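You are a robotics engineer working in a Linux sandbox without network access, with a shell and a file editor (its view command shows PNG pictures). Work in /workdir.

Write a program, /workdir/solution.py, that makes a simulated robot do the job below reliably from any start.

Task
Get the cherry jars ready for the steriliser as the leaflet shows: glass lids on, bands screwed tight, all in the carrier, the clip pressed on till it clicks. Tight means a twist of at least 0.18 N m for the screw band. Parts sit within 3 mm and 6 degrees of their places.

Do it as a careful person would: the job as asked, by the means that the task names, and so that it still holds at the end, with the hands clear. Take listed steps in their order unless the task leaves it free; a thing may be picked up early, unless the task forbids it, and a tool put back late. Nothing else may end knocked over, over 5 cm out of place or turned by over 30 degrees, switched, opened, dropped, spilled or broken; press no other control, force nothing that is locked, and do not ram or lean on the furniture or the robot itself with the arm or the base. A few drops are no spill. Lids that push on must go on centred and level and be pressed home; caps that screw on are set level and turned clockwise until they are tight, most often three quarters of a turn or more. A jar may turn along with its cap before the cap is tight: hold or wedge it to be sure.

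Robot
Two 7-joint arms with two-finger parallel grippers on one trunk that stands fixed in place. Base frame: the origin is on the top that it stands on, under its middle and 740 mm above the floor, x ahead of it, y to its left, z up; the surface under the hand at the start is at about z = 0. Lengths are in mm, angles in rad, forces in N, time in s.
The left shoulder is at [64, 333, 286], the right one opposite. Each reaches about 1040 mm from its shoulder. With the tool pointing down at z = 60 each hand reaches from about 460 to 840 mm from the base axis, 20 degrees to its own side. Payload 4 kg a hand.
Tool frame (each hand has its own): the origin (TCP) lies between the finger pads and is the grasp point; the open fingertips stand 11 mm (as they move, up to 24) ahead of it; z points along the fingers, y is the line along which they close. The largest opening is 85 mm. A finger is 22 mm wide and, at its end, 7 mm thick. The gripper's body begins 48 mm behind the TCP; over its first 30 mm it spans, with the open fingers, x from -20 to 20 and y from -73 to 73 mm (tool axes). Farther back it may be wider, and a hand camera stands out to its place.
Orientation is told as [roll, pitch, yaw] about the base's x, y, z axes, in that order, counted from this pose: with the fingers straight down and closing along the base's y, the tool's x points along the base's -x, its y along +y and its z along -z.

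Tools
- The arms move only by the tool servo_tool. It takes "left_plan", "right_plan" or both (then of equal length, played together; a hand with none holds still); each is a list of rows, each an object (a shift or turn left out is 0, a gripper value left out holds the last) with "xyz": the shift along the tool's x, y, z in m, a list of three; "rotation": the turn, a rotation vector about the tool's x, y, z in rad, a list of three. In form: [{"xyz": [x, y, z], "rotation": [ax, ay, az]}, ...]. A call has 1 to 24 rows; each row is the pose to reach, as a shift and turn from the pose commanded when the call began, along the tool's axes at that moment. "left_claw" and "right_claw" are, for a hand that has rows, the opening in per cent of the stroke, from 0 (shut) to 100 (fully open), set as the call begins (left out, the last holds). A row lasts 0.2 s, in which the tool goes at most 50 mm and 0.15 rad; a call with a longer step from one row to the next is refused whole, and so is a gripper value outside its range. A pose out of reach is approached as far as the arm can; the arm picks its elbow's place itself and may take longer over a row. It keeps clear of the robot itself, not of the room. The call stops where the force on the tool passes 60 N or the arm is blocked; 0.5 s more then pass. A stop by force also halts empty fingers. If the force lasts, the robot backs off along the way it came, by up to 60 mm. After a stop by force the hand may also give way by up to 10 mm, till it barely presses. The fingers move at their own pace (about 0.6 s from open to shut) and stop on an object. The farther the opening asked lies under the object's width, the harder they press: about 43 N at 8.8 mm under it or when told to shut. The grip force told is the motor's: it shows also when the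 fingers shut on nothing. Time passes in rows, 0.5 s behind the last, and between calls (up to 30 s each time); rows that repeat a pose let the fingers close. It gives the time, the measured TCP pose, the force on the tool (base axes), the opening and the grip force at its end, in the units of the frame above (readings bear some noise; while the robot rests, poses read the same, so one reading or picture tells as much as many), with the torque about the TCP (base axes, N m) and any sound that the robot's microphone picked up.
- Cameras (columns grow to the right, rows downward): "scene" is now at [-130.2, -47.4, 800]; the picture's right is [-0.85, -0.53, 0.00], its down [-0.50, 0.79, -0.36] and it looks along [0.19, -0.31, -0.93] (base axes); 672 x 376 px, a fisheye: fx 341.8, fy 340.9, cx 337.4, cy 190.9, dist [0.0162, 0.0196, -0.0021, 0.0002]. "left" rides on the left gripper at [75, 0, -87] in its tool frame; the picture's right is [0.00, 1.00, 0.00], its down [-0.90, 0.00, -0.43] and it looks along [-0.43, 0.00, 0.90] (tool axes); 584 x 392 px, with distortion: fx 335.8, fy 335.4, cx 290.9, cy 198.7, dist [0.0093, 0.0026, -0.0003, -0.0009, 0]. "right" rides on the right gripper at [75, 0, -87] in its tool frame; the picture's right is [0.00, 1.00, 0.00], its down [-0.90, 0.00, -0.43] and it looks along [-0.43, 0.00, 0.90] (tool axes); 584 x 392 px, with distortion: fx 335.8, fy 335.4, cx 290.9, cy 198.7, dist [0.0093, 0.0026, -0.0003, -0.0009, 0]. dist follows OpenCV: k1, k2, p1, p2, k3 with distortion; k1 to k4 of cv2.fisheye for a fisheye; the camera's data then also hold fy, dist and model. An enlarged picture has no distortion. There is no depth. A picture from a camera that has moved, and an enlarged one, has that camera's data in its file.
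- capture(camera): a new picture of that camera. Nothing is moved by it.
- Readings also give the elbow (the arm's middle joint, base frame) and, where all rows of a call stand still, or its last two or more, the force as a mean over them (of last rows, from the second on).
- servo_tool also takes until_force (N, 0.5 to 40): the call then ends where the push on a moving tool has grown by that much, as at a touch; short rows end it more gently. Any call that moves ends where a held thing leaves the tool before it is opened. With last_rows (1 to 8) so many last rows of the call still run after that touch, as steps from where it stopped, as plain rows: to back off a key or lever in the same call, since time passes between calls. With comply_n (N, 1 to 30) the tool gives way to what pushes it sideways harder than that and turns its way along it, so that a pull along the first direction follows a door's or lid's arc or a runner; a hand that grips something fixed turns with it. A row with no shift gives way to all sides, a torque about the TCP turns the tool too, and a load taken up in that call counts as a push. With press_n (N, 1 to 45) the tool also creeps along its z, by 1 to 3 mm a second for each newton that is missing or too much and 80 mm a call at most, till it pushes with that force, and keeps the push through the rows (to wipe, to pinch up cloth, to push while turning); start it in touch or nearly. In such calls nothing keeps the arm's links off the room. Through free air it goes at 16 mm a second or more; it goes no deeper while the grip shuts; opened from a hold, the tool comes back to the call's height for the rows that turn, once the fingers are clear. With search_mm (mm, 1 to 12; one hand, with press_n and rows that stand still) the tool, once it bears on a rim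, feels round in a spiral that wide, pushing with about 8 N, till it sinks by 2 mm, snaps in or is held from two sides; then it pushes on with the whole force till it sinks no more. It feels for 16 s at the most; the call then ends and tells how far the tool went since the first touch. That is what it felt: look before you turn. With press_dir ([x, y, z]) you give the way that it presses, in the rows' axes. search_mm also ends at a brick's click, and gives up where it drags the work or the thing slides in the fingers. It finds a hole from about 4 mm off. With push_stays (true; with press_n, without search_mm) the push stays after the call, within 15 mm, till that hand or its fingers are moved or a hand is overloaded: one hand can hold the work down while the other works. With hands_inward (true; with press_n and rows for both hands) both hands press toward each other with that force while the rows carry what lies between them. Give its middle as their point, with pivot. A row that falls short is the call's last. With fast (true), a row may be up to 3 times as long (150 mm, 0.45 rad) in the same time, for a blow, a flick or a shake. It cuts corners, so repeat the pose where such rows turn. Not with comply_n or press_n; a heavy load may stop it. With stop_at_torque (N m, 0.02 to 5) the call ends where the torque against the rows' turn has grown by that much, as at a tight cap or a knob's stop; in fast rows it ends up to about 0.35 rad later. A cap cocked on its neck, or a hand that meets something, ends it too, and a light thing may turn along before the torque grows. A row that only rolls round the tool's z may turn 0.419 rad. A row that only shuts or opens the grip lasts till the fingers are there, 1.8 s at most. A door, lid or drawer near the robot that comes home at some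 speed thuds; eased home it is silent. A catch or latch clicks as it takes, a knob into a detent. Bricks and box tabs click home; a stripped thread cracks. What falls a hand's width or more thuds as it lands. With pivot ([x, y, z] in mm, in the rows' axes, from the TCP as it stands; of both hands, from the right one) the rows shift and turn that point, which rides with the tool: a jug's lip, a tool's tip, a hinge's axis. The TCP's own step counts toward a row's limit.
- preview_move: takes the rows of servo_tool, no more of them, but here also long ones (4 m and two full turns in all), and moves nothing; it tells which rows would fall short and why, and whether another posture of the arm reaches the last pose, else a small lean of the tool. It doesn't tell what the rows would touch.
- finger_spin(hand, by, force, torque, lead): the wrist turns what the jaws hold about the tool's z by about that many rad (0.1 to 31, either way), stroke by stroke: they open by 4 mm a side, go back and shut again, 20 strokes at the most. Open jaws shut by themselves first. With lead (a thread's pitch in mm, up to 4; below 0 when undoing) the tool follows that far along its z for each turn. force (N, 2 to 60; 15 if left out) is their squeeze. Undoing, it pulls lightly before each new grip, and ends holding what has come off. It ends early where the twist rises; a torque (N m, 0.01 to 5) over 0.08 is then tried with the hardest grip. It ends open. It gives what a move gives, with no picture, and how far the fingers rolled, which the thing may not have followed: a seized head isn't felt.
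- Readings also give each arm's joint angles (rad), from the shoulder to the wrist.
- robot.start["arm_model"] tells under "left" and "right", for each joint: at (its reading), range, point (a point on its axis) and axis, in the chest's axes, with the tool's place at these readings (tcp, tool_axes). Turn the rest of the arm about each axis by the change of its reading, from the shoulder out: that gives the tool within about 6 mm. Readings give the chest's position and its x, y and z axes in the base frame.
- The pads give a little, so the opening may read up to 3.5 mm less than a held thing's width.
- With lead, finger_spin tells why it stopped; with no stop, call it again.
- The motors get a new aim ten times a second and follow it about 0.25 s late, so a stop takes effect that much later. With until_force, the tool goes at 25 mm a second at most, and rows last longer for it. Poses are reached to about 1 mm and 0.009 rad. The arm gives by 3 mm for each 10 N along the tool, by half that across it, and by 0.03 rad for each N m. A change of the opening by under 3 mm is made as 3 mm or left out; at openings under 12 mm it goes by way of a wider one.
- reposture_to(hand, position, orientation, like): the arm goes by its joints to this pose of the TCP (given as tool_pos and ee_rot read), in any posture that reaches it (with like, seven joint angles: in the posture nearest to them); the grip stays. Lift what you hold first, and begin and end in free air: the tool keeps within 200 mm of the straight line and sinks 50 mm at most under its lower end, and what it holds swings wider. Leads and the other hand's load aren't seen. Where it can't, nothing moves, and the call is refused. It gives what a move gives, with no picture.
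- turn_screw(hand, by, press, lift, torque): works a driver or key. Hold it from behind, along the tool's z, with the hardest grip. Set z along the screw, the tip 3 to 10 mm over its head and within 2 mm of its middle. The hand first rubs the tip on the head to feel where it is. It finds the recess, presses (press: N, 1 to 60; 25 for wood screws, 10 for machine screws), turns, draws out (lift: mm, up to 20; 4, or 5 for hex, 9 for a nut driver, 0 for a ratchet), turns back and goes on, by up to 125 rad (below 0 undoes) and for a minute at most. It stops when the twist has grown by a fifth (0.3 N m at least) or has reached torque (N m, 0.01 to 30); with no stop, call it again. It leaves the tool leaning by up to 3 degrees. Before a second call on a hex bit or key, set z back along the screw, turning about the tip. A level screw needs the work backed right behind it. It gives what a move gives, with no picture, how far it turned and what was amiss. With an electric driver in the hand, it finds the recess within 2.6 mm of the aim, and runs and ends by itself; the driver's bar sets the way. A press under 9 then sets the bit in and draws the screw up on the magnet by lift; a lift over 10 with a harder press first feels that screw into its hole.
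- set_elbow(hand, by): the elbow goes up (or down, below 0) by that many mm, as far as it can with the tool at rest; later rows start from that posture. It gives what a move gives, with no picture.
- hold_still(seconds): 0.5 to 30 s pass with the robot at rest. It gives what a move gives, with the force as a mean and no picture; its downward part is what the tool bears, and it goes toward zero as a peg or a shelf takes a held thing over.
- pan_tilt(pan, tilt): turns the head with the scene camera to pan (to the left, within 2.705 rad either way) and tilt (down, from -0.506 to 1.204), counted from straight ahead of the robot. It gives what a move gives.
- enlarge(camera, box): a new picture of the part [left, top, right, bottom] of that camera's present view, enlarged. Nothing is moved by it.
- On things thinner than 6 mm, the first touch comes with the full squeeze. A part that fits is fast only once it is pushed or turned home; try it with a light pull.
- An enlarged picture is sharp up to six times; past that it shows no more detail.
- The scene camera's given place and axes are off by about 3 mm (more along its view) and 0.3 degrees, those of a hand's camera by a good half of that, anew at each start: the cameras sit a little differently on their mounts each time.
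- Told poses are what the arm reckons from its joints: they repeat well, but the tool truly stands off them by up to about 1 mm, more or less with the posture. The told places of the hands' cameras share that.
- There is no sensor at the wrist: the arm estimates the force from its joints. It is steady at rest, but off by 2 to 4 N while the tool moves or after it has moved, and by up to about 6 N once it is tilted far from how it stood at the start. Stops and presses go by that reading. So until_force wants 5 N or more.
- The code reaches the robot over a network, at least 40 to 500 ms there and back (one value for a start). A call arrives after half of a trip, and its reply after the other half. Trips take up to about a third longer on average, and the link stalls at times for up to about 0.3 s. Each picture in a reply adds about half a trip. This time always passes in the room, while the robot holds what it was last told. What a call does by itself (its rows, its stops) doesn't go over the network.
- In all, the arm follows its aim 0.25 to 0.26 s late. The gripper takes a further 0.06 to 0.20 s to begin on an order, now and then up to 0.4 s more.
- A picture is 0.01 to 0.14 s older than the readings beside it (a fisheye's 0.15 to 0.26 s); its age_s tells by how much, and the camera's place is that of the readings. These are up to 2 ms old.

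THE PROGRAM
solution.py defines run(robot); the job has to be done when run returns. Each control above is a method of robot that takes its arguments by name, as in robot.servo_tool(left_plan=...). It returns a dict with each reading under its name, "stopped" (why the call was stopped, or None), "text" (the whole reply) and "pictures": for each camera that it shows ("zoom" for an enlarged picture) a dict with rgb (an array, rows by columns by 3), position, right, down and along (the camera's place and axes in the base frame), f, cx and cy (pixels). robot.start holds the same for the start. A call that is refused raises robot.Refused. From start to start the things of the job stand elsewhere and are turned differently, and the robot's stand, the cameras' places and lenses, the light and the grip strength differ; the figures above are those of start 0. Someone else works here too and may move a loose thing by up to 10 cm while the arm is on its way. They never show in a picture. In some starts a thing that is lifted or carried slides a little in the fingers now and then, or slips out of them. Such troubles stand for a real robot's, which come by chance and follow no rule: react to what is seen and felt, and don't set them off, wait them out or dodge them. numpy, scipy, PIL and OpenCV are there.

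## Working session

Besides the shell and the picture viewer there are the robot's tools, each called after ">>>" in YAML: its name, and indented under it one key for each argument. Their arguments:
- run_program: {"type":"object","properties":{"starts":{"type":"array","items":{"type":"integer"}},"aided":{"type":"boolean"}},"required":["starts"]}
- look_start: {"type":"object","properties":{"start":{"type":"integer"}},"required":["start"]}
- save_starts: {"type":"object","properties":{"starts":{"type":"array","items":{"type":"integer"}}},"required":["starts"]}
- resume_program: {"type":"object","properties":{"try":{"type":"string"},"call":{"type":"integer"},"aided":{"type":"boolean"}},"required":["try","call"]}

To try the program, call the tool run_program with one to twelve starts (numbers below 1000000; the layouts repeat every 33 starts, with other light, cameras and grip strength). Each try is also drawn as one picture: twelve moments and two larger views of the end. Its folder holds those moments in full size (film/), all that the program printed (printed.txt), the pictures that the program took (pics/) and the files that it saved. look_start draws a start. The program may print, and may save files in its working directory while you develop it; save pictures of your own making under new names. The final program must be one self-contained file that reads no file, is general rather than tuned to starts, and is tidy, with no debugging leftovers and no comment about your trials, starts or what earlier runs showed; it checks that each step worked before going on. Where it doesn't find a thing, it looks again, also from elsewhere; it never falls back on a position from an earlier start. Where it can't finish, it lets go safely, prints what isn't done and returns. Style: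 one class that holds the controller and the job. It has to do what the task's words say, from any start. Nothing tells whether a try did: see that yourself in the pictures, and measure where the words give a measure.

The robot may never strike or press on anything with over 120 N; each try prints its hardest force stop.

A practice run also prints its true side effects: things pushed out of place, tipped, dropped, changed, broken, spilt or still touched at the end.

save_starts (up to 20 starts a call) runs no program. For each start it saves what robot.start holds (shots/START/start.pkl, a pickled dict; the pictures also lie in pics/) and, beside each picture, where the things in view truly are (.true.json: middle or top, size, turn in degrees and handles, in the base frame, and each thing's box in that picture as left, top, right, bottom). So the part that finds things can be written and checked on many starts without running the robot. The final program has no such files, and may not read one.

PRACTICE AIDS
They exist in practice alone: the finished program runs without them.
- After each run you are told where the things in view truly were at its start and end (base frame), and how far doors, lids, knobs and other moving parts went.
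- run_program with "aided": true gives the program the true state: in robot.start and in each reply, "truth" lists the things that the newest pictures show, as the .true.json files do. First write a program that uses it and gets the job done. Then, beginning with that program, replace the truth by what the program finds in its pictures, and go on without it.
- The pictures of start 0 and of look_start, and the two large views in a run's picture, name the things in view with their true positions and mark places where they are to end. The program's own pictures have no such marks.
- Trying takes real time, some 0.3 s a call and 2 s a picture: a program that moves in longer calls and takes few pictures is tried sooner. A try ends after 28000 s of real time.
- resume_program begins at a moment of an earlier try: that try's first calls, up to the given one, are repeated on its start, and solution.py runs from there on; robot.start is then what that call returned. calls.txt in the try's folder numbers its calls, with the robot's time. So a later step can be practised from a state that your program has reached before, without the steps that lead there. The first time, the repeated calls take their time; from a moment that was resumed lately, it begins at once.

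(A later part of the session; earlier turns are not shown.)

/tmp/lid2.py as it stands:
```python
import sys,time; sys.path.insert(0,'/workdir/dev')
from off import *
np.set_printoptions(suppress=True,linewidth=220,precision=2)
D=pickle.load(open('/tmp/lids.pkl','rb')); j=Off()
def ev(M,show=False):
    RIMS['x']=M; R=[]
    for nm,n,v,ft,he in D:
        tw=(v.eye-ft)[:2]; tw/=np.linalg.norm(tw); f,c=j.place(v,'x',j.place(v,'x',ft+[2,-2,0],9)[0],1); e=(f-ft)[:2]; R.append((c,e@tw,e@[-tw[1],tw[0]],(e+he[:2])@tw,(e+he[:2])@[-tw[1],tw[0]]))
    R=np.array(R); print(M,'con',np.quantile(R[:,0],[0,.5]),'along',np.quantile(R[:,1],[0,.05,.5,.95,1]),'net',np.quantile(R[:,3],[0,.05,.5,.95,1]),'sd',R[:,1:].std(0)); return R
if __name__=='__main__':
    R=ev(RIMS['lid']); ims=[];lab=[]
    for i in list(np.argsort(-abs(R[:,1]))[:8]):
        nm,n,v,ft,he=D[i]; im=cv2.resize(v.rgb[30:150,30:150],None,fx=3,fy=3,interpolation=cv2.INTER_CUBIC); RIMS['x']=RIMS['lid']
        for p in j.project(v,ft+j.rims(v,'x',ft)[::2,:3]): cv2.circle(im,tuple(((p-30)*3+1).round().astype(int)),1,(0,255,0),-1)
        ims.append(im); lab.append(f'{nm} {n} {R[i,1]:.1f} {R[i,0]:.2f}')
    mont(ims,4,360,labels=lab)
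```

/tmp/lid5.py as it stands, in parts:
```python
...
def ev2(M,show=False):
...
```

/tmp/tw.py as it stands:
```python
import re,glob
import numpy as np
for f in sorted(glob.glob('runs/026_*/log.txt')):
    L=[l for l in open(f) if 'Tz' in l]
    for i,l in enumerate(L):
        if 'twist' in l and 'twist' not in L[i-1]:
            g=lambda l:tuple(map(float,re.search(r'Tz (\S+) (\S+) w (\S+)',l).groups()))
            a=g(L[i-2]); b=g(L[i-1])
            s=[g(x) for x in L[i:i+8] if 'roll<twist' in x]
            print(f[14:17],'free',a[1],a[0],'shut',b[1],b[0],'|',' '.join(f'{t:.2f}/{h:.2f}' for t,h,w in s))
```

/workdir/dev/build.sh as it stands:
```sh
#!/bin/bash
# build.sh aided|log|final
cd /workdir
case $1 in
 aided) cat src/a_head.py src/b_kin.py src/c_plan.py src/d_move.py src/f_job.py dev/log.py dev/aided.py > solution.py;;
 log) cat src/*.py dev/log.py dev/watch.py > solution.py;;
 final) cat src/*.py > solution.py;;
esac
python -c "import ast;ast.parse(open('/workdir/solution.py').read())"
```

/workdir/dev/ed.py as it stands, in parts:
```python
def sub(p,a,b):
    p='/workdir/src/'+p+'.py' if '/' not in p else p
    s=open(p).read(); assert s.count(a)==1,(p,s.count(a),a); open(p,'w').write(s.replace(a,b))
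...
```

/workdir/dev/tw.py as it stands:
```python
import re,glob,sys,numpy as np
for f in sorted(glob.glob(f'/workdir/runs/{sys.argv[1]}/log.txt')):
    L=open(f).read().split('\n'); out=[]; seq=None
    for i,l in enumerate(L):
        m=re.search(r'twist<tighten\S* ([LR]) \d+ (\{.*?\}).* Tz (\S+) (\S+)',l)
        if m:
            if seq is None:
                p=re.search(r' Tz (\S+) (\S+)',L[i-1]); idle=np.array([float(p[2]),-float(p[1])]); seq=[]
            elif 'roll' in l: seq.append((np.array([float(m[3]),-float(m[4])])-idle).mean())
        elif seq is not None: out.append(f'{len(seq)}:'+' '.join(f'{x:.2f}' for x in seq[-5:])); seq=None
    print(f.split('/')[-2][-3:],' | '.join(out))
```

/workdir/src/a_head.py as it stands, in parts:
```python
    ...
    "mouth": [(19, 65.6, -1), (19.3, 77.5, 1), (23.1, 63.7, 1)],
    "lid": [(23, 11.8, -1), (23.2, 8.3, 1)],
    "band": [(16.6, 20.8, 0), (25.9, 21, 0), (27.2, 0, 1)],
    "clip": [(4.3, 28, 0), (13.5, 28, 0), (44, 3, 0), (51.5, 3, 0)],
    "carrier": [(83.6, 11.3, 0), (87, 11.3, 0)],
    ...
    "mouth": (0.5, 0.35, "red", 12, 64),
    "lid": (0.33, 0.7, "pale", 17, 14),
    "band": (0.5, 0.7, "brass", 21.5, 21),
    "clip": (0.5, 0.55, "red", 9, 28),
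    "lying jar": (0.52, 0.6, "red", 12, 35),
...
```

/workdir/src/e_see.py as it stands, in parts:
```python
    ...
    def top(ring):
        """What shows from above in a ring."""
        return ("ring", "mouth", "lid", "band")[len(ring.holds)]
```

View /workdir/dev/t.jpg

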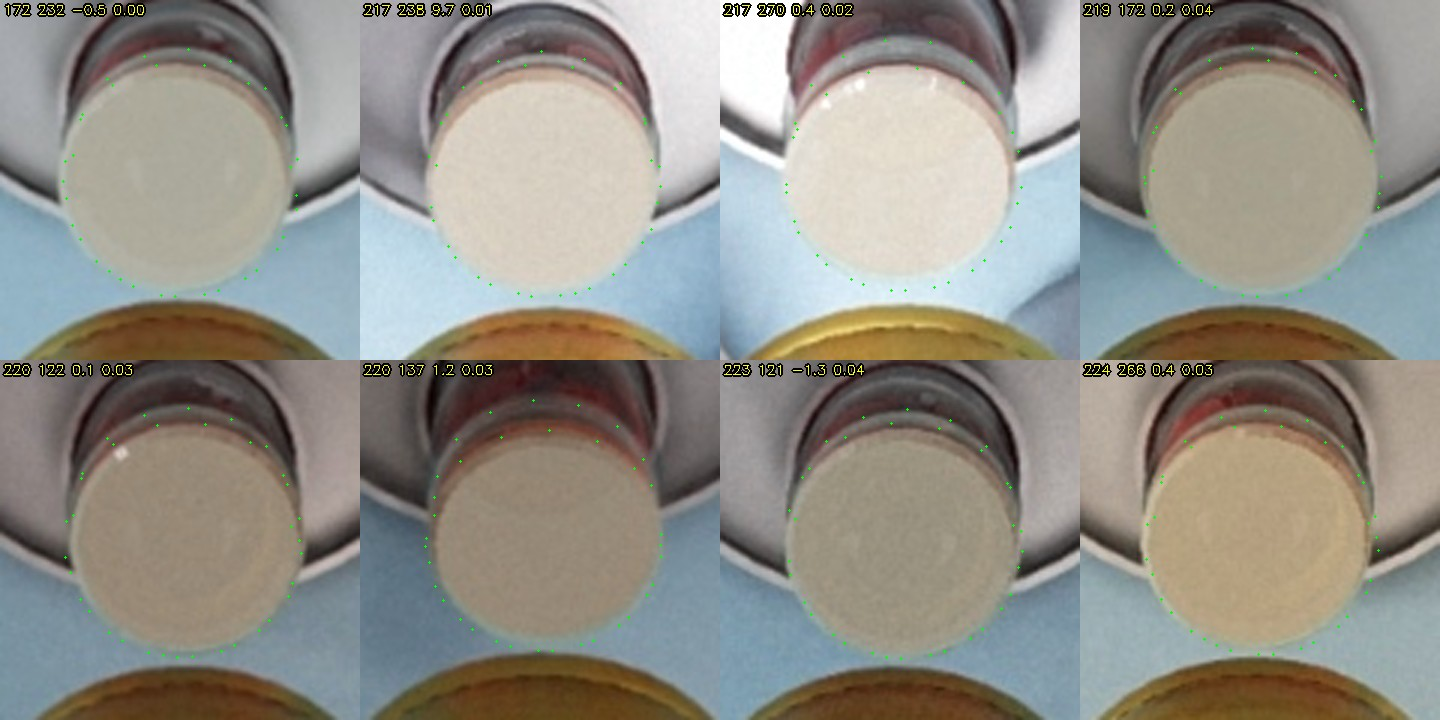

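```bash
cd /workdir && sed -i '$d' /tmp/lid5.py && cat >> /tmp/lid5.py <<'E'
F=(23,13.5,-1);F2=(22.5,14.5,-1);F3=(23,12.5,-1);N=(23.2,10,1);K=(23.1,-6.5,1)
ev2([F,F2,F3,N,K])
ev2([F,F2,F3,F,N,K])
ev2([F,F2,N])
ev2([F,F2,F3,N,N,K])
ev2([F,F2,F3,F,N,(23.2,9,1),K])
E
python /tmp/lid5.py
```

```text
zero 225 214
[(23, 13.5, -1), (22.5, 14.5, -1), (23, 12.5, -1), (23.2, 10, 1), (23.1, -6.5, 1)] none 0 con [0.37 0.61] net [-1.68 -1.18 -0.4   0.63  1.83] sd [0.71 0.61 0.61 0.51] margin [0.02 0.05 0.16]
zero 225 214
[(23, 13.5, -1), (22.5, 14.5, -1), (23, 12.5, -1), (23, 13.5, -1), (23.2, 10, 1), (23.1, -6.5, 1)] none 0 con [0.34 0.6 ] net [-1.68 -1.16 -0.3   0.89  1.83] sd [0.75 0.62 0.65 0.52] margin [0.01 0.05 0.17]
zero 225 214
[(23, 13.5, -1), (22.5, 14.5, -1), (23.2, 10, 1)] none 0 con [0.35 0.61] net [-1.93 -1.42 -0.39  1.91  5.07] sd [1.24 0.61 1.2  0.52] margin [-0.01  0.01  0.16]
[(23, 13.5, -1), (22.5, 14.5, -1), (23, 12.5, -1), (23.2, 10, 1), (23.2, 10, 1), (23.1, -6.5, 1)] none 1 con [0.4  0.61] net [-1.9  -1.55 -0.46  1.21  1.82] sd [0.85 0.63 0.76 0.53] margin [0.01 0.03 0.13]
[(23, 13.5, -1), (22.5, 14.5, -1), (23, 12.5, -1), (23, 13.5, -1), (23.2, 10, 1), (23.2, 9, 1), (23.1, -6.5, 1)] none 1 con [0.37 0.6 ] net [-1.81 -1.47 -0.39  1.61  3.4 ] sd [0.99 0.62 0.92 0.51] margin [0.01 0.03 0.15]
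```

```bash
cd /workdir && cp -r src bak/src_ctx9a && python - <<'E'
import sys; sys.path.insert(0,'dev')
from ed import *
import inspect; print(inspect.getsource(sub))
E
cat dev/mockall.sh; sed -n 1,200p dev/mock.py | wc
```

```text
def sub(p,a,b):
    p='/workdir/src/'+p+'.py' if '/' not in p else p
    s=open(p).read(); assert s.count(a)==1,(p,s.count(a),a); open(p,'w').write(s.replace(a,b))

#!/bin/bash
cd /workdir; export OMP_NUM_THREADS=1; a=${1:-0}; b=${2:-32}
(python dev/mock.py $(seq $a 2 $b) > /tmp/a.txt 2>&1 &  python dev/mock.py $(seq $((a+1)) 2 $b) > /tmp/b.txt 2>&1; wait); cat /tmp/a.txt /tmp/b.txt
     71     282    4780
```

```bash
cd /workdir && python - <<'E'
import sys; sys.path.insert(0,'dev')
from ed import *
sub('a_head','''    "lid": [(23, 11.8, -1), (23.2, 8.3, 1)],
''','''    "lid": [(23, 11.8, -1), (23.2, 8.3, 1)],
    "seated lid": [(23, 12.5, -1), (23, 13.5, -1), (22.5, 14.5, -1), (23.2, 10, 1), (23.1, -6.5, 1)],
''')
sub('a_head','''    "lid": (0.33, 0.7, "pale", 17, 14),
''','''    "lid": (0.33, 0.7, "pale", 17, 14),
    "seated lid": (0.3, 0.7, "pale", 17, 14),
''')
sub('e_see','''("ring", "mouth", "lid", "band")''','''("ring", "mouth", "seated lid", "band")''')
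E
cat dev/mock.py; bash dev/mockall.sh 0 32
```

```text
"""kinematic mock: runs the whole job with truth perception; reports plans, routes, least margins"""
import sys,time,pickle,json,glob; sys.path.insert(0,'/workdir/dev')
exec(''.join(open(f).read() for f in sorted(glob.glob('/workdir/src/*.py'))))
from plotl import things
NM={'cherry jar':'jar','glass lid':'lid','screw band':'band','spring clip':'clip'}
class Mock(JarPacker):
    def __init__(j,s,seed=0):
        st=pickle.load(open(f'/workdir/shots/{s}/start.pkl','rb')); super().__init__(SimpleNamespace(start=st,Refused=KeyError)); j.out=[]; j.t=0; j.nrep=0; j.rng=np.random.default_rng(seed)
        for h in SIDE: j.aims[h]=tuple(v[0] for v in j.chain(h,j.joints(h)[None])[2:]); j.setq(h,j.joints(h))
        for t in things(s):
            c=np.array(t['centre']); a=np.radians(t['yaw'])
            if t['name'] in NM: j.loose.append(j.mk(NM[t['name']],c))
            if t['name']=='jar carrier':
                if seed: a=j.rng.uniform(0,7)
                j.set_carrier(np.r_[c[:2],a+np.pi/2])
            if t['name']=='jar leaflet':
                f=a+np.pi/2; d=np.array([np.cos(f),np.sin(f)]); w=np.array([-d[1],d[0]]); j.leaflets+=[(*(c[:2]-96.5*d),f,220),(*(c[:2]-96.5*d+800*w),f,225)]
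                j.table=(c[:2]-290*d+400*w,(820,1800),np.degrees(f))
        if s==5: j.loose.append(j.mk('lid',[182,-445]))
        if s==27: j.loose.append(j.mk('lid',[270,-609]))
        if seed:
            for p in j.loose:
                for _ in range(20):
                    n=p.at+np.r_[j.rng.uniform(-60,60,2),0]
                    if j.distance(n[None]+[0,0,5],[p])[0]>KINDS[p.kind].radius+12: p.at=n; break
        j.clutter=[UNSEEN]
    def mk(j,k,c): return SimpleNamespace(kind=k,shape=k,heading=0.,at=np.r_[c[:2],0.])
    def setq(j,h,q):
        _,_,p,R=j.chain(h,q[None]); j.state.update({h+'_joint angles':q,h+'_tool_pos':p[0],h+'_ee_rot':Rotation.from_matrix(R[0]@DOWN).as_euler('xyz')})
    def call(j,c,**a):
        r={'stopped':None,'text':''}
        if c=='reposture_to': j.t+=2+2*np.abs(j.joints(a['hand'])-a['like']).max(); j.nrep+=1; j.setq(a['hand'],np.array(a['like']))
        if c=='servo_tool':
            h='left' if 'left_plan' in a else 'right'; p,R=j.aims[h]; q=j.joints(h)[None]; last=(np.zeros(3),np.eye(3))
            for row in a[h+'_plan']:
                d=np.array(row.get('xyz',[0,0,0]))*1000; T=Rotation.from_rotvec(row.get('rotation',[0,0,0])).as_matrix(); w=Rotation.from_matrix(last[1].T@T).as_rotvec()
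                assert np.linalg.norm(d-last[0])<=50.01 and (np.linalg.norm(w)<=0.15 or (np.linalg.norm(d-last[0])<1e-3 and np.abs(w[:2]).max()<1e-4 and abs(w[2])<0.419)),('step',d-last[0],w); last=(d,T)
                A=R@T; q,e=j.pursue(h,q,np.r_[p+R@d,np.arctan2(-A[0,1],A[1,1]),np.arctan2(A[2,0],-A[2,2])][None],4); j.t+=0.2
                lim=j.arms[h].limits
                if e[0]>0.02 or (q<lim[:,0]).any() or (q>lim[:,1]).any(): j.out.append('LIMIT:'+sys._getframe(2).f_code.co_name+sys._getframe(3).f_code.co_name); break
            j.t+=0.8; j.setq(h,q[0])
            if h+'_claw' in a: j.state[h+'_width']=a[h+'_claw']*.85 or j.w
            if 'press_n' in a: j.sounds.append('snap')
        return r
    def survey(j,thorough=False):
        for h in SIDE: j.park(h)
        if not j.clutter: j.out.append('SURVEY<'+sys._getframe(1).f_code.co_name)
        j.clutter=[]
    def look(j,c): return None
    def spot(j,v,name,foot,span): return foot
    def spot_carrier(j,v,place,*a): return place
    def spot_held(j,v,hand,name):
        k=KINDS[name]; p,R=j.tool(hand); return p+R[:,2]*k.depth-[0,0,k.nip+3*abs(j.pose(hand)[4])],0.
    def feel(j,h,pose):
        f=sys._getframe(1); n=f.f_code.co_name; d={'seat':14,'press_clip':11}.get(n,0)
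        if n=='run_down' and j.state[h+'_width']<40: d=8+6.5*(f.f_locals['attempt']==0)
        super().feel(h,pose+UP*d); return d
    def twist(j,h,o): j.roll(h,2*TIGHT_STROKE); return True
    def take(j,p):
        j.w=KINDS[p.part.kind].width
        j.out.append(('~' if p.goal.foot[2]==0 else '')+f'{p.part.kind[0]}{p.hand[0].upper()}'+(f'{p.take[4]:+.1f}' if p.take[4] else '')+(f'h{p.path[:,2].max():.0f}' if p.path[:,2].max()>225 else '')); return super().take(p)
    def plan_twists(j,ring,leans):
        for p in super().plan_twists(ring,leans):
            j.out.append(f'T{p.top.hand[0]}{p.top.grip[4] or ""}:{np.round(p.shift).astype(int).tolist() if p.shift[0] else p.shift[2]}{"-" if p.hold.grip[4]<0 else ""}'); yield p
    def plan_route(j,*a):
        r=super().plan_route(*a)
        if r is None: j.out.append('noroute')
        return r
if __name__=='__main__':
    for s in map(int,sys.argv[1:]):
        t0=time.time(); j=Mock(s%33,s//33); j.run(); print(s,' '.join(j.out),f'| {j.t:.0f}s cpu{time.time()-t0:.0f}',flush=True)
0 jL jL jL lL lR lR bR bR bR Tl:105- noroute noroute Tl:105- Tl:0 cR | 740s cpu13
2 jR jR jR lL-0.3 lR lR bL bL bL+0.3 Tr:0 Tr:0 Tl:0 cR | 798s cpu7
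4 jR-0.2 jR-0.2 ~jL-0.6h280 jL lL lR+0.2 lR-0.3 bR bL bR Tr:105- Tr:105- Tl:0 cL | 813s cpu10
6 jR-0.3 jR jL lL lL+0.2 lR bR bL-0.3 bL Tl:105- Tl:0 Tl:50 cL | 773s cpu10
8 jR+0.2 jR-0.3 jL lL lL lL bL bL bR Tr:50 Tr:0 Tl:0 cL | 752s cpu9
10 jR jR-0.2 jL lL lL lL bL bL bL Tr:0 Tr:0 Tl:0 cL | 777s cpu8
12 jR jR jR lR lR+0.2 lL-0.3 bL bR bR+0.2 Tr:50 Tr:0 Tl:0 cL | 754s cpu8
14 jR jR jL lL lR lR bL bL+0.2 bL Tl:50 Tr:0 Tl:0 cR | 776s cpu9
16 jR jR jL lL lR lR-0.2 bR bR bL Tl:105- Tl:0 Tr:0 cR | 791s cpu10
18 jL jR jR lR lR+0.2 lR bL+0.2 bR bR Tr:0 Tr:105- Tl:0 cR | 774s cpu9
20 jR jR jR lL lL-0.3 lL+0.2 bL bR bR Tr:0 Tr:105- Tl:0 cR | 769s cpu10
22 jL jR jL lL lL lL bL bL-0.2 bR Tr:105- Tr:0 Tl:0 cL | 765s cpu10
24 jR jR jR lL lL-0.3 lL+0.3 bL bR bR Tl:50 Tr:0 Tr:0 cL | 781s cpu8
26 jR jL jL lL lL lL bL bL bL-0.2 Tr:0 Tr:0 Tl:0 cR | 790s cpu8
28 jL jL jL lL lL lL-0.3 bL+0.2 bR ~bR-0.6 bL noroute noroute noroute noroute noroute noroute noroute noroute noroute noroute noroute noroute Tl:160- Tl:0 Tr:0 cR | 799s cpu24
30 jL jL jL-0.2 lL lL lL bR bR bL-0.3 Tr:0 Tr:105- Tl:0 cL | 764s cpu10
32 jR jR jR lR lR lR bL bL bL Tl:50 Tr:0 Tl:0 cR | 770s cpu9
1 jR jR jR lL-0.2 lL lL+0.2 bL bL bR Tl:0 Tr:0 Tr:105- cR | 786s cpu10
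3 jL jR jR-0.2 lL lR lL bL bL bR Tl:0 Tr:0 Tl:0 cL | 797s cpu7
5 jR jR jR lL lL lL+0.3 bL-0.3 bL bR Tr:105- Tl:0 Tr:0 cR | 801s cpu9
7 jR jR-0.2 jL-0.3h281 lR lR+0.2 lR bR bL bL+0.3 Tr:50 Tr:105- Tl:0 cR | 833s cpu9
9 jR jR jR lR lL lL+0.2 bL bL bR Tr:105- Tr:0 Tl:0 cL | 756s cpu10
11 jL jL jR lL lR lR bR bR-0.2 bR Tl:105- Tl:105- Tl:0 cL | 757s cpu11
13 jR jR jR lL lL+0.2 lR bR bR bR Tl:105- Tl:105- Tl:0 cL | 754s cpu11
15 jL jL jL lR-0.2 lR lR bL bR bR Tl:0 Tl:105- noroute noroute noroute noroute noroute noroute noroute noroute Tl:105- cR | 766s cpu21
17 jR jR jL lL lL lR bR bL bL+0.3 Tl:0 Tr:0 Tr:105- cR | 769s cpu10
19 jR noroute jR+0.2 jL-0.3h281 lL+0.2 lL+0.3 lL-0.3 bR bR bR-0.2 Tr:105- Tr:[129, -156, 260]- Tr:[176, -223, 260]- cR | 794s cpu15
21 jR jL jR lR lL lL+0.3 bR bL bR Tl:0 Tr:0 Tr:0 cR | 815s cpu8
23 jR jR jR-0.2 lR lR lL+0.2 bR bL bL Tl:105- Tr:0 Tl:0 cR | 778s cpu10
25 jR jR jR-0.2 lR lL lL-0.3 bL bR bR Tl:0 Tr:0 Tl:0 cL | 791s cpu8
27 jL jL+0.2 jL+0.3h281 lL+0.2 lR-0.3 ~lR lL-0.2 bL bR-0.3 bL+0.3 Tl:50 Tl:105- noroute noroute noroute noroute noroute noroute Tl:105- cL | 900s cpu11
29 jR jR jR lR lR-0.2 lR bL bR bL-0.2 Tl:0 Tr:0 Tl:0 cL | 772s cpu7
31 jR jR jR lL lL lL+0.3 bL bL bR+0.2 Tl:0 Tr:0 Tl:0 cR | 807s cpu8
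```

```bash
cd /workdir && bash dev/build.sh log && grep -c "seated lid" solution.py && df -h /workdir | tail -1
```

```text
3
/dev/vda        252G  4.3G   77G   6% /
```

>>> run_program:
  starts: [264,266,268,270,271,272,273,274,275,276,289,291]
  aided: true

```text
start 264: the program ran to its end; ended at 1125 s after 508 calls; force stops 0; side effects: none; picture: runs/040_start264/film.png
truly, at the start (base frame, mm): jar carrier middle [276.0, -173.0, 57.0], turned -55.0 degrees; cherry jar middle [10.0, -183.0, 39.0], turned 40.0 degrees; glass lid middle [509.0, -452.0, 7.0], turned -80.0 degrees; cherry jar middle [109.0, -4.0, 39.0], turned 32.0 degrees; glass lid middle [395.0, -308.0, 7.0], turned -29.0 degrees; cherry jar middle [225.0, 58.0, 39.0], turned 151.0 degrees; glass lid middle [218.0, -323.0, 7.0], turned 31.0 degrees; screw band middle [354.0, -30.0, 11.0], turned 47.0 degrees; screw band middle [298.0, -547.0, 11.0], turned -103.0 degrees; screw band middle [659.0, -303.0, 11.0], turned 34.0 degrees; spring clip middle [523.0, -275.0, 14.0], turned -46.0 degrees; jar leaflet middle [512.0, 67.0, 133.0], turned -44.0 degrees
truly, at the end (base frame, mm): jar carrier middle [277.0, -173.0, 57.0], turned -55.0 degrees; cherry jar middle [234.0, -154.0, 43.0], turned -22.0 degrees; glass lid middle [234.0, -154.0, 83.0], turned -100.0 degrees; cherry jar middle [317.0, -145.0, 43.0], turned -16.0 degrees; glass lid middle [283.0, -223.0, 83.0], turned -86.0 degrees; cherry jar middle [282.0, -222.0, 43.0], turned 48.0 degrees; glass lid middle [317.0, -146.0, 83.0], turned -32.0 degrees; screw band middle [317.0, -145.0, 81.0], turned 123.0 degrees; screw band middle [282.0, -222.0, 81.0], turned 39.0 degrees; screw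 band middle [234.0, -154.0, 81.0], turned 154.0 degrees; spring clip middle [277.0, -173.0, 107.0], turned -15.0 degrees; jar leaflet middle [512.0, 67.0, 133.0], turned -44.0 degrees

start 266: the program ran to its end; ended at 882 s after 469 calls; force stops 0; side effects: none; picture: runs/040_start266/film.png
truly, at the start (base frame, mm): jar carrier middle [334.0, -130.0, 57.0], turned -83.0 degrees; cherry jar middle [376.0, 27.0, 39.0], turned -101.0 degrees; glass lid middle [78.0, -227.0, 7.0], turned 87.0 degrees; cherry jar middle [286.0, 101.0, 39.0], turned 44.0 degrees; glass lid middle [358.0, -525.0, 7.0], turned 162.0 degrees; cherry jar middle [169.0, -14.0, 39.0], turned -126.0 degrees; glass lid middle [257.0, -519.0, 7.0], turned 169.0 degrees; screw band middle [115.0, -126.0, 11.0], turned 13.0 degrees; screw band middle [181.0, -285.0, 11.0], turned -159.0 degrees; spring clip middle [335.0, -416.0, 14.0], turned -97.0 degrees; jar leaflet middle [631.0, -194.0, 133.0], turned -98.0 degrees
truly, at the end (base frame, mm): jar carrier middle [335.0, -130.0, 57.0], turned -83.0 degrees; cherry jar middle [307.0, -93.0, 43.0], turned 148.0 degrees; glass lid middle [317.0, -174.0, 83.0], turned 9.0 degrees; cherry jar middle [383.0, -125.0, 43.0], turned -56.0 degrees; glass lid middle [383.0, -126.0, 83.0], turned 154.0 degrees; cherry jar middle [317.0, -174.0, 43.0], turned 108.0 degrees; glass lid middle [306.0, -93.0, 83.0], turned 148.0 degrees; screw band middle [307.0, -93.0, 81.0], turned 101.0 degrees; screw band middle [383.0, -125.0, 81.0], turned 68.0 degrees; screw band middle [317.0, -174.0, 81.0], turned -80.0 degrees; spring clip middle [335.0, -130.0, 107.0], turned -38.0 degrees; jar leaflet middle [631.0,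 -194.0, 133.0], turned -98.0 degrees

start 268: the program ran to its end; ended at 1187 s after 518 calls; force stops 0; side effects: none; picture: runs/040_start268/film.png
truly, at the start (base frame, mm): jar carrier middle [115.0, 117.0, 57.0], turned -64.0 degrees; cherry jar middle [-109.0, 173.0, 39.0], turned -74.0 degrees; glass lid middle [79.0, -161.0, 7.0], turned -126.0 degrees; cherry jar middle [-25.0, 420.0, 39.0], turned -113.0 degrees; glass lid middle [230.0, -149.0, 7.0], turned -144.0 degrees; cherry jar middle [4.0, 222.0, 39.0], turned 64.0 degrees; glass lid middle [233.0, -248.0, 7.0], turned 140.0 degrees; screw band middle [301.0, -198.0, 11.0], turned 62.0 degrees; screw band middle [231.0, 221.0, 11.0], turned 153.0 degrees; screw band middle [395.0, -140.0, 11.0], turned 106.0 degrees; spring clip middle [337.0, -6.0, 14.0], turned 81.0 degrees; jar leaflet middle [394.0, 273.0, 133.0], turned -56.0 degrees
truly, at the end (base frame, mm): jar carrier middle [115.0, 117.0, 57.0], turned -64.0 degrees; cherry jar middle [74.0, 144.0, 43.0], turned 139.0 degrees; glass lid middle [111.0, 69.0, 83.0], turned 154.0 degrees; cherry jar middle [158.0, 139.0, 43.0], turned 95.0 degrees; glass lid middle [74.0, 145.0, 83.0], turned -175.0 degrees; cherry jar middle [110.0, 70.0, 43.0], turned -58.0 degrees; glass lid middle [158.0, 140.0, 83.0], turned 136.0 degrees; screw band middle [110.0, 70.0, 81.0], turned 123.0 degrees; screw band middle [158.0, 139.0, 81.0], turned -6.0 degrees; screw band middle [74.0, 144.0, 81.0], turned -109.0 degrees; spring clip middle [115.0, 117.0, 107.0], turned 52.0 degrees; jar leaflet middle [394.0, 273.0, 133.0], turned -56.0 degrees

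start 270: the program ran to its end; ended at 858 s after 423 calls; force stops 0; side effects: none; picture: runs/040_start270/film.png
truly, at the start (base frame, mm): jar carrier middle [218.0, 27.0, 57.0], turned 61.0 degrees; cherry jar middle [66.0, 220.0, 39.0], turned -161.0 degrees; glass lid middle [453.0, -219.0, 7.0], turned -40.0 degrees; cherry jar middle [-45.0, -129.0, 39.0], turned 1.0 degrees; glass lid middle [254.0, -366.0, 7.0], turned -114.0 degrees; cherry jar middle [-29.0, 143.0, 39.0], turned 86.0 degrees; glass lid middle [535.0, -245.0, 7.0], turned -94.0 degrees; screw band middle [383.0, -165.0, 11.0], turned 42.0 degrees; screw band middle [156.0, -280.0, 11.0], turned 158.0 degrees; screw band middle [573.0, -123.0, 11.0], turned 126.0 degrees; spring clip middle [451.0, -31.0, 14.0], turned -37.0 degrees; jar leaflet middle [384.0, 213.0, 133.0], turned -30.0 degrees
truly, at the end (base frame, mm): jar carrier middle [218.0, 27.0, 57.0], turned 60.0 degrees; cherry jar middle [219.0, -23.0, 43.0], turned 78.0 degrees; glass lid middle [178.0, 51.0, 83.0], turned -144.0 degrees; cherry jar middle [178.0, 50.0, 43.0], turned -89.0 degrees; glass lid middle [219.0, -23.0, 83.0], turned 172.0 degrees; cherry jar middle [260.0, 52.0, 43.0], turned -49.0 degrees; glass lid middle [260.0, 52.0, 83.0], turned -138.0 degrees; screw band middle [219.0, -23.0, 81.0], turned 155.0 degrees; screw band middle [260.0, 52.0, 81.0], turned -122.0 degrees; screw band middle [178.0, 50.0, 81.0], turned 179.0 degrees; spring clip middle [218.0, 27.0, 107.0], turned -52.0 degrees; jar leaflet middle [384.0, 213.0, 133.0], turned -30.0 degrees

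start 271: the program ran to its end; ended at 959 s after 473 calls; force stops 0; side effects: none; picture: runs/040_start271/film.png
truly, at the start (base frame, mm): jar carrier middle [111.0, 138.0, 57.0], turned -57.0 degrees; cherry jar middle [-106.0, 175.0, 39.0], turned 47.0 degrees; glass lid middle [218.0, -29.0, 7.0], turned 108.0 degrees; cherry jar middle [-110.0, 400.0, 39.0], turned -87.0 degrees; glass lid middle [429.0, -94.0, 7.0], turned 83.0 degrees; cherry jar middle [-50.0, 239.0, 39.0], turned 136.0 degrees; glass lid middle [202.0, -139.0, 7.0], turned -3.0 degrees; screw band middle [86.0, -106.0, 11.0], turned 114.0 degrees; screw band middle [256.0, 188.0, 11.0], turned 18.0 degrees; screw band middle [156.0, -218.0, 11.0], turned 115.0 degrees; spring clip middle [326.0, 40.0, 14.0], turned -13.0 degrees; jar leaflet middle [350.0, 331.0, 133.0], turned -50.0 degrees
truly, at the end (base frame, mm): jar carrier middle [111.0, 139.0, 57.0], turned -57.0 degrees; glass lid middle [113.0, 92.0, 83.0], turned 130.0 degrees; cherry jar middle [113.0, 92.0, 43.0], turned 68.0 degrees; glass lid middle [69.0, 163.0, 83.0], turned 146.0 degrees; cherry jar middle [68.0, 163.0, 43.0], turned 95.0 degrees; glass lid middle [152.0, 166.0, 83.0], turned 27.0 degrees; screw band middle [113.0, 92.0, 81.0], turned -72.0 degrees; screw band middle [152.0, 167.0, 81.0], turned -174.0 degrees; screw band middle [68.0, 163.0, 81.0], turned -96.0 degrees; spring clip middle [111.0, 139.0, 107.0], turned 17.0 degrees; jar leaflet middle [350.0, 331.0, 133.0], turned -50.0 degrees

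start 272: the program ran to its end; ended at 823 s after 450 calls; force stops 0; side effects: none; picture: runs/040_start272/film.png
truly, at the start (base frame, mm): jar carrier middle [307.0, 75.0, 57.0], turned -83.0 degrees; cherry jar middle [227.0, 398.0, 39.0], turned 97.0 degrees; glass lid middle [313.0, -237.0, 7.0], turned -91.0 degrees; cherry jar middle [308.0, 318.0, 39.0], turned -142.0 degrees; glass lid middle [257.0, -156.0, 7.0], turned 170.0 degrees; cherry jar middle [454.0, 375.0, 39.0], turned -97.0 degrees; glass lid middle [383.0, -54.0, 7.0], turned 138.0 degrees; screw band middle [450.0, 165.0, 11.0], turned -22.0 degrees; screw band middle [180.0, -180.0, 11.0], turned 3.0 degrees; screw band middle [470.0, -248.0, 11.0], turned 125.0 degrees; spring clip middle [499.0, -61.0, 14.0], turned -79.0 degrees; jar leaflet middle [637.0, 131.0, 133.0], turned -79.0 degrees
truly, at the end (base frame, mm): jar carrier middle [307.0, 75.0, 57.0], turned -83.0 degrees; cherry jar middle [356.0, 82.0, 43.0], turned -134.0 degrees; glass lid middle [277.0, 112.0, 83.0], turned -154.0 degrees; cherry jar middle [277.0, 113.0, 43.0], turned 124.0 degrees; glass lid middle [288.0, 32.0, 83.0], turned 105.0 degrees; cherry jar middle [288.0, 32.0, 43.0], turned 123.0 degrees; glass lid middle [356.0, 82.0, 83.0], turned -17.0 degrees; screw band middle [356.0, 82.0, 81.0], turned -38.0 degrees; screw band middle [288.0, 32.0, 81.0], turned 106.0 degrees; screw band middle [277.0, 113.0, 81.0], turned -98.0 degrees; spring clip middle [307.0, 75.0, 107.0], turned -79.0 degrees; jar leaflet middle [637.0, 131.0, 133.0], turned -79.0 degrees

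start 273: the program ran to its end; ended at 813 s after 429 calls; force stops 0; side effects: none; picture: runs/040_start273/film.png
truly, at the start (base frame, mm): jar carrier middle [372.0, -29.0, 57.0], turned -94.0 degrees; cherry jar middle [242.0, 132.0, 39.0], turned -108.0 degrees; glass lid middle [205.0, -48.0, 7.0], turned 134.0 degrees; cherry jar middle [367.0, 245.0, 39.0], turned 6.0 degrees; glass lid middle [237.0, -383.0, 7.0], turned -89.0 degrees; cherry jar middle [445.0, 127.0, 39.0], turned 174.0 degrees; glass lid middle [227.0, -171.0, 7.0], turned 67.0 degrees; screw band middle [144.0, -154.0, 11.0], turned -154.0 degrees; screw band middle [262.0, -267.0, 11.0], turned -84.0 degrees; screw band middle [438.0, -391.0, 11.0], turned -45.0 degrees; spring clip middle [404.0, -237.0, 14.0], turned -101.0 degrees; jar leaflet middle [633.0, -60.0, 133.0], turned -97.0 degrees
truly, at the end (base frame, mm): jar carrier middle [373.0, -29.0, 57.0], turned -94.0 degrees; cherry jar middle [422.0, -33.0, 43.0], turned 132.0 degrees; glass lid middle [347.0, -69.0, 83.0], turned 40.0 degrees; cherry jar middle [346.0, -68.0, 43.0], turned -101.0 degrees; glass lid middle [353.0, 14.0, 83.0], turned -153.0 degrees; cherry jar middle [353.0, 15.0, 43.0], turned 83.0 degrees; glass lid middle [421.0, -33.0, 83.0], turned 7.0 degrees; screw band middle [346.0, -68.0, 81.0], turned -34.0 degrees; screw band middle [422.0, -33.0, 81.0], turned 24.0 degrees; screw band middle [353.0, 15.0, 81.0], turned 90.0 degrees; spring clip middle [373.0, -29.0, 107.0], turned -89.0 degrees; jar leaflet middle [633.0, -60.0, 133.0], turned -97.0 degrees

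start 274: the program ran to its end; ended at 936 s after 492 calls; force stops 0; side effects: none; picture: runs/040_start274/film.png
truly, at the start (base frame, mm): jar carrier middle [262.0, 90.0, 57.0], turned -89.0 degrees; cherry jar middle [350.0, 248.0, 39.0], turned -8.0 degrees; glass lid middle [198.0, -71.0, 7.0], turned -104.0 degrees; cherry jar middle [171.0, 355.0, 39.0], turned 65.0 degrees; glass lid middle [172.0, -151.0, 7.0], turned 9.0 degrees; cherry jar middle [429.0, 349.0, 39.0], turned -36.0 degrees; glass lid middle [276.0, -181.0, 7.0], turned 4.0 degrees; screw band middle [416.0, 168.0, 11.0], turned 176.0 degrees; screw band middle [449.0, -204.0, 11.0], turned 153.0 degrees; screw band middle [364.0, -221.0, 11.0], turned -2.0 degrees; spring clip middle [377.0, -78.0, 14.0], turned -84.0 degrees; jar leaflet middle [621.0, 64.0, 133.0], turned -90.0 degrees
truly, at the end (base frame, mm): jar carrier middle [262.0, 91.0, 57.0], turned -89.0 degrees; cherry jar middle [238.0, 133.0, 43.0], turned 153.0 degrees; glass lid middle [239.0, 50.0, 83.0], turned -164.0 degrees; glass lid middle [309.0, 93.0, 83.0], turned -50.0 degrees; cherry jar middle [238.0, 50.0, 43.0], turned -169.0 degrees; glass lid middle [237.0, 133.0, 83.0], turned 165.0 degrees; screw band middle [309.0, 92.0, 81.0], turned -116.0 degrees; screw band middle [238.0, 133.0, 81.0], turned 123.0 degrees; screw band middle [238.0, 50.0, 81.0], turned 120.0 degrees; spring clip middle [262.0, 91.0, 107.0], turned -72.0 degrees; jar leaflet middle [621.0, 64.0, 133.0], turned -90.0 degrees

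start 275: the program ran to its end; ended at 819 s after 446 calls; force stops 0; side effects: none; picture: runs/040_start275/film.png
truly, at the start (base frame, mm): jar carrier middle [274.0, -120.0, 57.0], turned -41.0 degrees; cherry jar middle [90.0, -137.0, 39.0], turned 128.0 degrees; glass lid middle [330.0, -284.0, 7.0], turned -142.0 degrees; cherry jar middle [215.0, 177.0, 39.0], turned 61.0 degrees; glass lid middle [448.0, -544.0, 7.0], turned 52.0 degrees; cherry jar middle [133.0, -1.0, 39.0], turned 79.0 degrees; glass lid middle [616.0, -354.0, 7.0], turned 23.0 degrees; screw band middle [344.0, 23.0, 11.0], turned 143.0 degrees; screw band middle [283.0, -426.0, 11.0], turned 157.0 degrees; screw band middle [623.0, -198.0, 11.0], turned 157.0 degrees; spring clip middle [510.0, -149.0, 14.0], turned -41.0 degrees; jar leaflet middle [515.0, 91.0, 133.0], turned -41.0 degrees
truly, at the end (base frame, mm): jar carrier middle [274.0, -120.0, 57.0], turned -41.0 degrees; cherry jar middle [228.0, -113.0, 43.0], turned 59.0 degrees; glass lid middle [290.0, -167.0, 83.0], turned 133.0 degrees; cherry jar middle [291.0, -167.0, 43.0], turned -70.0 degrees; glass lid middle [228.0, -114.0, 83.0], turned 45.0 degrees; cherry jar middle [307.0, -84.0, 43.0], turned 10.0 degrees; glass lid middle [308.0, -84.0, 83.0], turned -9.0 degrees; screw band middle [307.0, -84.0, 81.0], turned -103.0 degrees; screw band middle [291.0, -167.0, 81.0], turned -33.0 degrees; screw band middle [228.0, -113.0, 81.0], turned -73.0 degrees; spring clip middle [274.0, -120.0, 107.0], turned -56.0 degrees; jar leaflet middle [515.0, 91.0, 133.0], turned -41.0 degrees

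start 276: the program ran to its end; ended at 956 s after 456 calls; force stops 0; side effects: none; picture: runs/040_start276/film.png
truly, at the start (base frame, mm): jar carrier middle [351.0, -53.0, 57.0], turned -86.0 degrees; cherry jar middle [160.0, 104.0, 39.0], turned -57.0 degrees; glass lid middle [170.0, -66.0, 7.0], turned -100.0 degrees; cherry jar middle [395.0, 110.0, 39.0], turned -20.0 degrees; glass lid middle [320.0, -318.0, 7.0], turned 174.0 degrees; cherry jar middle [274.0, 95.0, 39.0], turned -174.0 degrees; glass lid middle [149.0, -360.0, 7.0], turned -161.0 degrees; screw band middle [258.0, -448.0, 11.0], turned 0.0 degrees; screw band middle [194.0, -276.0, 11.0], turned -80.0 degrees; screw band middle [516.0, -401.0, 11.0], turned -118.0 degrees; spring clip middle [416.0, -233.0, 14.0], turned -86.0 degrees; jar leaflet middle [630.0, -73.0, 133.0], turned -90.0 degrees
truly, at the end (base frame, mm): jar carrier middle [351.0, -53.0, 57.0], turned -86.0 degrees; cherry jar middle [332.0, -96.0, 43.0], turned 176.0 degrees; glass lid middle [332.0, -97.0, 83.0], turned 146.0 degrees; cherry jar middle [399.0, -48.0, 43.0], turned -120.0 degrees; glass lid middle [325.0, -12.0, 83.0], turned 172.0 degrees; cherry jar middle [325.0, -12.0, 43.0], turned 98.0 degrees; glass lid middle [398.0, -47.0, 83.0], turned 99.0 degrees; screw band middle [325.0, -12.0, 81.0], turned -144.0 degrees; screw band middle [332.0, -96.0, 81.0], turned 4.0 degrees; screw band middle [399.0, -48.0, 81.0], turned 14.0 degrees; spring clip middle [351.0, -53.0, 107.0], turned -84.0 degrees; jar leaflet middle [630.0, -73.0, 133.0], turned -90.0 degrees

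start 289: the program ran to its end; ended at 826 s after 438 calls; force stops 0; side effects: none; picture: runs/040_start289/film.png
truly, at the start (base frame, mm): jar carrier middle [300.0, 2.0, 57.0], turned -88.0 degrees; cherry jar middle [123.0, 175.0, 39.0], turned 105.0 degrees; glass lid middle [197.0, -198.0, 7.0], turned -82.0 degrees; cherry jar middle [240.0, 357.0, 39.0], turned -31.0 degrees; glass lid middle [334.0, -174.0, 7.0], turned 53.0 degrees; cherry jar middle [305.0, 266.0, 39.0], turned -74.0 degrees; glass lid middle [127.0, -244.0, 7.0], turned 97.0 degrees; screw band middle [513.0, -309.0, 11.0], turned -173.0 degrees; screw band middle [411.0, 179.0, 11.0], turned 68.0 degrees; screw band middle [422.0, -341.0, 11.0], turned -21.0 degrees; spring clip middle [465.0, -178.0, 14.0], turned -3.0 degrees; jar leaflet middle [605.0, 58.0, 133.0], turned -79.0 degrees
truly, at the end (base frame, mm): jar carrier middle [300.0, 3.0, 57.0], turned -88.0 degrees; cherry jar middle [349.0, 5.0, 43.0], turned -53.0 degrees; glass lid middle [349.0, 5.0, 83.0], turned 166.0 degrees; cherry jar middle [278.0, -39.0, 43.0], turned -147.0 degrees; glass lid middle [278.0, -39.0, 83.0], turned -15.0 degrees; cherry jar middle [275.0, 43.0, 43.0], turned -173.0 degrees; glass lid middle [274.0, 43.0, 83.0], turned 60.0 degrees; screw band middle [275.0, 43.0, 81.0], turned -27.0 degrees; screw band middle [349.0, 5.0, 81.0], turned 95.0 degrees; screw band middle [278.0, -39.0, 81.0], turned 126.0 degrees; spring clip middle [300.0, 3.0, 107.0], turned -3.0 degrees; jar leaflet middle [605.0, 58.0, 133.0], turned -79.0 degrees

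start 291: the program ran to its end; ended at 944 s after 525 calls; force stops 0; side effects: none; picture: runs/040_start291/film.png
truly, at the start (base frame, mm): jar carrier middle [149.0, -201.0, 57.0], turned -49.0 degrees; cherry jar middle [-62.0, -119.0, 39.0], turned -155.0 degrees; glass lid middle [550.0, -309.0, 7.0], turned -78.0 degrees; cherry jar middle [-32.0, 130.0, 39.0], turned 101.0 degrees; glass lid middle [289.0, -341.0, 7.0], turned -123.0 degrees; cherry jar middle [221.0, -7.0, 39.0], turned -122.0 degrees; glass lid middle [270.0, -609.0, 7.0], turned 91.0 degrees; screw band middle [318.0, -87.0, 11.0], turned 171.0 degrees; screw band middle [248.0, -488.0, 11.0], turned 24.0 degrees; screw band middle [433.0, -339.0, 11.0], turned -133.0 degrees; spring clip middle [361.0, -252.0, 14.0], turned -44.0 degrees; jar leaflet middle [441.0, 31.0, 133.0], turned -49.0 degrees
truly, at the end (base frame, mm): jar carrier middle [149.0, -202.0, 57.0], turned -49.0 degrees; cherry jar middle [103.0, -187.0, 43.0], turned 158.0 degrees; glass lid middle [157.0, -249.0, 83.0], turned 174.0 degrees; cherry jar middle [157.0, -250.0, 43.0], turned -97.0 degrees; glass lid middle [184.0, -171.0, 83.0], turned 160.0 degrees; cherry jar middle [184.0, -171.0, 43.0], turned 156.0 degrees; glass lid middle [103.0, -188.0, 83.0], turned 148.0 degrees; screw band middle [184.0, -171.0, 81.0], turned -124.0 degrees; screw band middle [103.0, -187.0, 81.0], turned -124.0 degrees; screw band middle [157.0, -250.0, 81.0], turned -58.0 degrees; spring clip middle [149.0, -202.0, 107.0], turned -59.0 degrees; jar leaflet middle [441.0, 31.0, 133.0], turned -49.0 degrees
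```

```bash
cd /workdir; cat runs/040_*/printed.txt; grep -E "EVENT|left the tool" runs/040_*/log.txt | grep -v "survey run" | sed 's#runs/040_start##; s#/log.txt##' | cut -c1-190; python dev/tw.py '040_*' | tail -15; grep -h -o "heard: [^']*" runs/040_*/log.txt | sort | uniq -c
```

```text
264:EVENT fail sight jar 
264:EVENT survey start_over
264:EVENT survey fetch
266:EVENT fail take jar 
266:EVENT survey start_over
268:EVENT fail take jar 
268:EVENT survey start_over
268:145 359s put<fetch R 16 {} [232.3, -149.8, 147.8] [-0.002, 0.164, -0.002] F [1.3, 0.6, -1.2] Tz -0.1 -0.02 w 0.0 q3 -0.04 ['stopped in row 4 (right hand): the held thing left the tool']
268:EVENT fail put lid 
268:EVENT survey start_over
274:EVENT fail take jar 
274:EVENT survey start_over
274:452 874s put<fetch L 12 {} [343.1, -39.9, 174.8] [0.003, 0.002, -2.618] F [0.7, 0.1, 0.4] Tz -0.21 0.12 w 0.0 q3 0.019 ['heard: thud', 'stopped in row 6 (left hand): the held thing left 
274:EVENT fail put clip 
274:EVENT survey start_over
275:EVENT fail take lid 
275:EVENT survey start_over
264 5:0.31 0.45 0.38 0.53 0.95 | 6:0.11 0.36 0.49 0.72 0.83 | 6:0.25 0.34 0.44 0.71 0.77
266 6:0.12 0.39 0.57 0.70 0.89 | 5:0.32 0.30 0.41 0.47 0.76 | 5:0.17 0.27 0.23 0.46 0.76
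268 5:0.20 0.25 0.21 0.56 0.79 | 11:0.22 -0.03 0.39 0.70 0.87 | 11:-0.04 0.31 0.44 0.63 0.79
270 4:0.30 0.45 0.70 0.78 | 5:0.14 0.07 0.36 0.67 0.76 | 4:0.08 0.29 0.47 0.90
271 10:0.35 0.19 0.14 0.71 0.97 | 7:0.08 0.22 0.44 0.70 1.04 | 9:0.36 0.52 0.56 0.56 0.92
272 14:0.34 0.10 0.10 0.41 0.76 | 7:0.21 0.34 0.56 0.49 0.85 | 10:0.21 0.30 0.56 0.74 0.88
273 5:0.10 0.15 0.32 0.31 0.76 | 12:0.32 0.09 0.19 0.58 0.81 | 6:0.23 0.23 0.45 0.67 0.81
274 6:0.17 0.35 0.48 0.74 0.84 | 6:0.14 0.36 0.55 0.75 0.90 | 17:0.30 0.57 -0.15 0.39 0.91
275 6:0.18 0.31 0.34 0.56 0.84 | 5:0.15 0.27 0.46 0.53 0.81 | 6:0.22 0.36 0.54 0.71 0.78
276 10:0.16 0.13 0.43 0.71 0.97 | 6:0.22 0.27 0.57 0.58 0.88 | 17:0.31 0.55 -0.09 0.51 0.96
289 6:0.26 0.32 0.46 0.72 0.79 | 6:0.00 0.29 0.56 0.67 0.81 | 12:0.36 0.22 0.07 0.51 0.79
291 11:0.41 0.23 0.15 0.44 0.81 | 14:0.31 0.12 0.36 0.63 0.93 | 5:0.17 0.25 0.41 0.40 0.86
     12 heard: snap
      1 heard: thud
```

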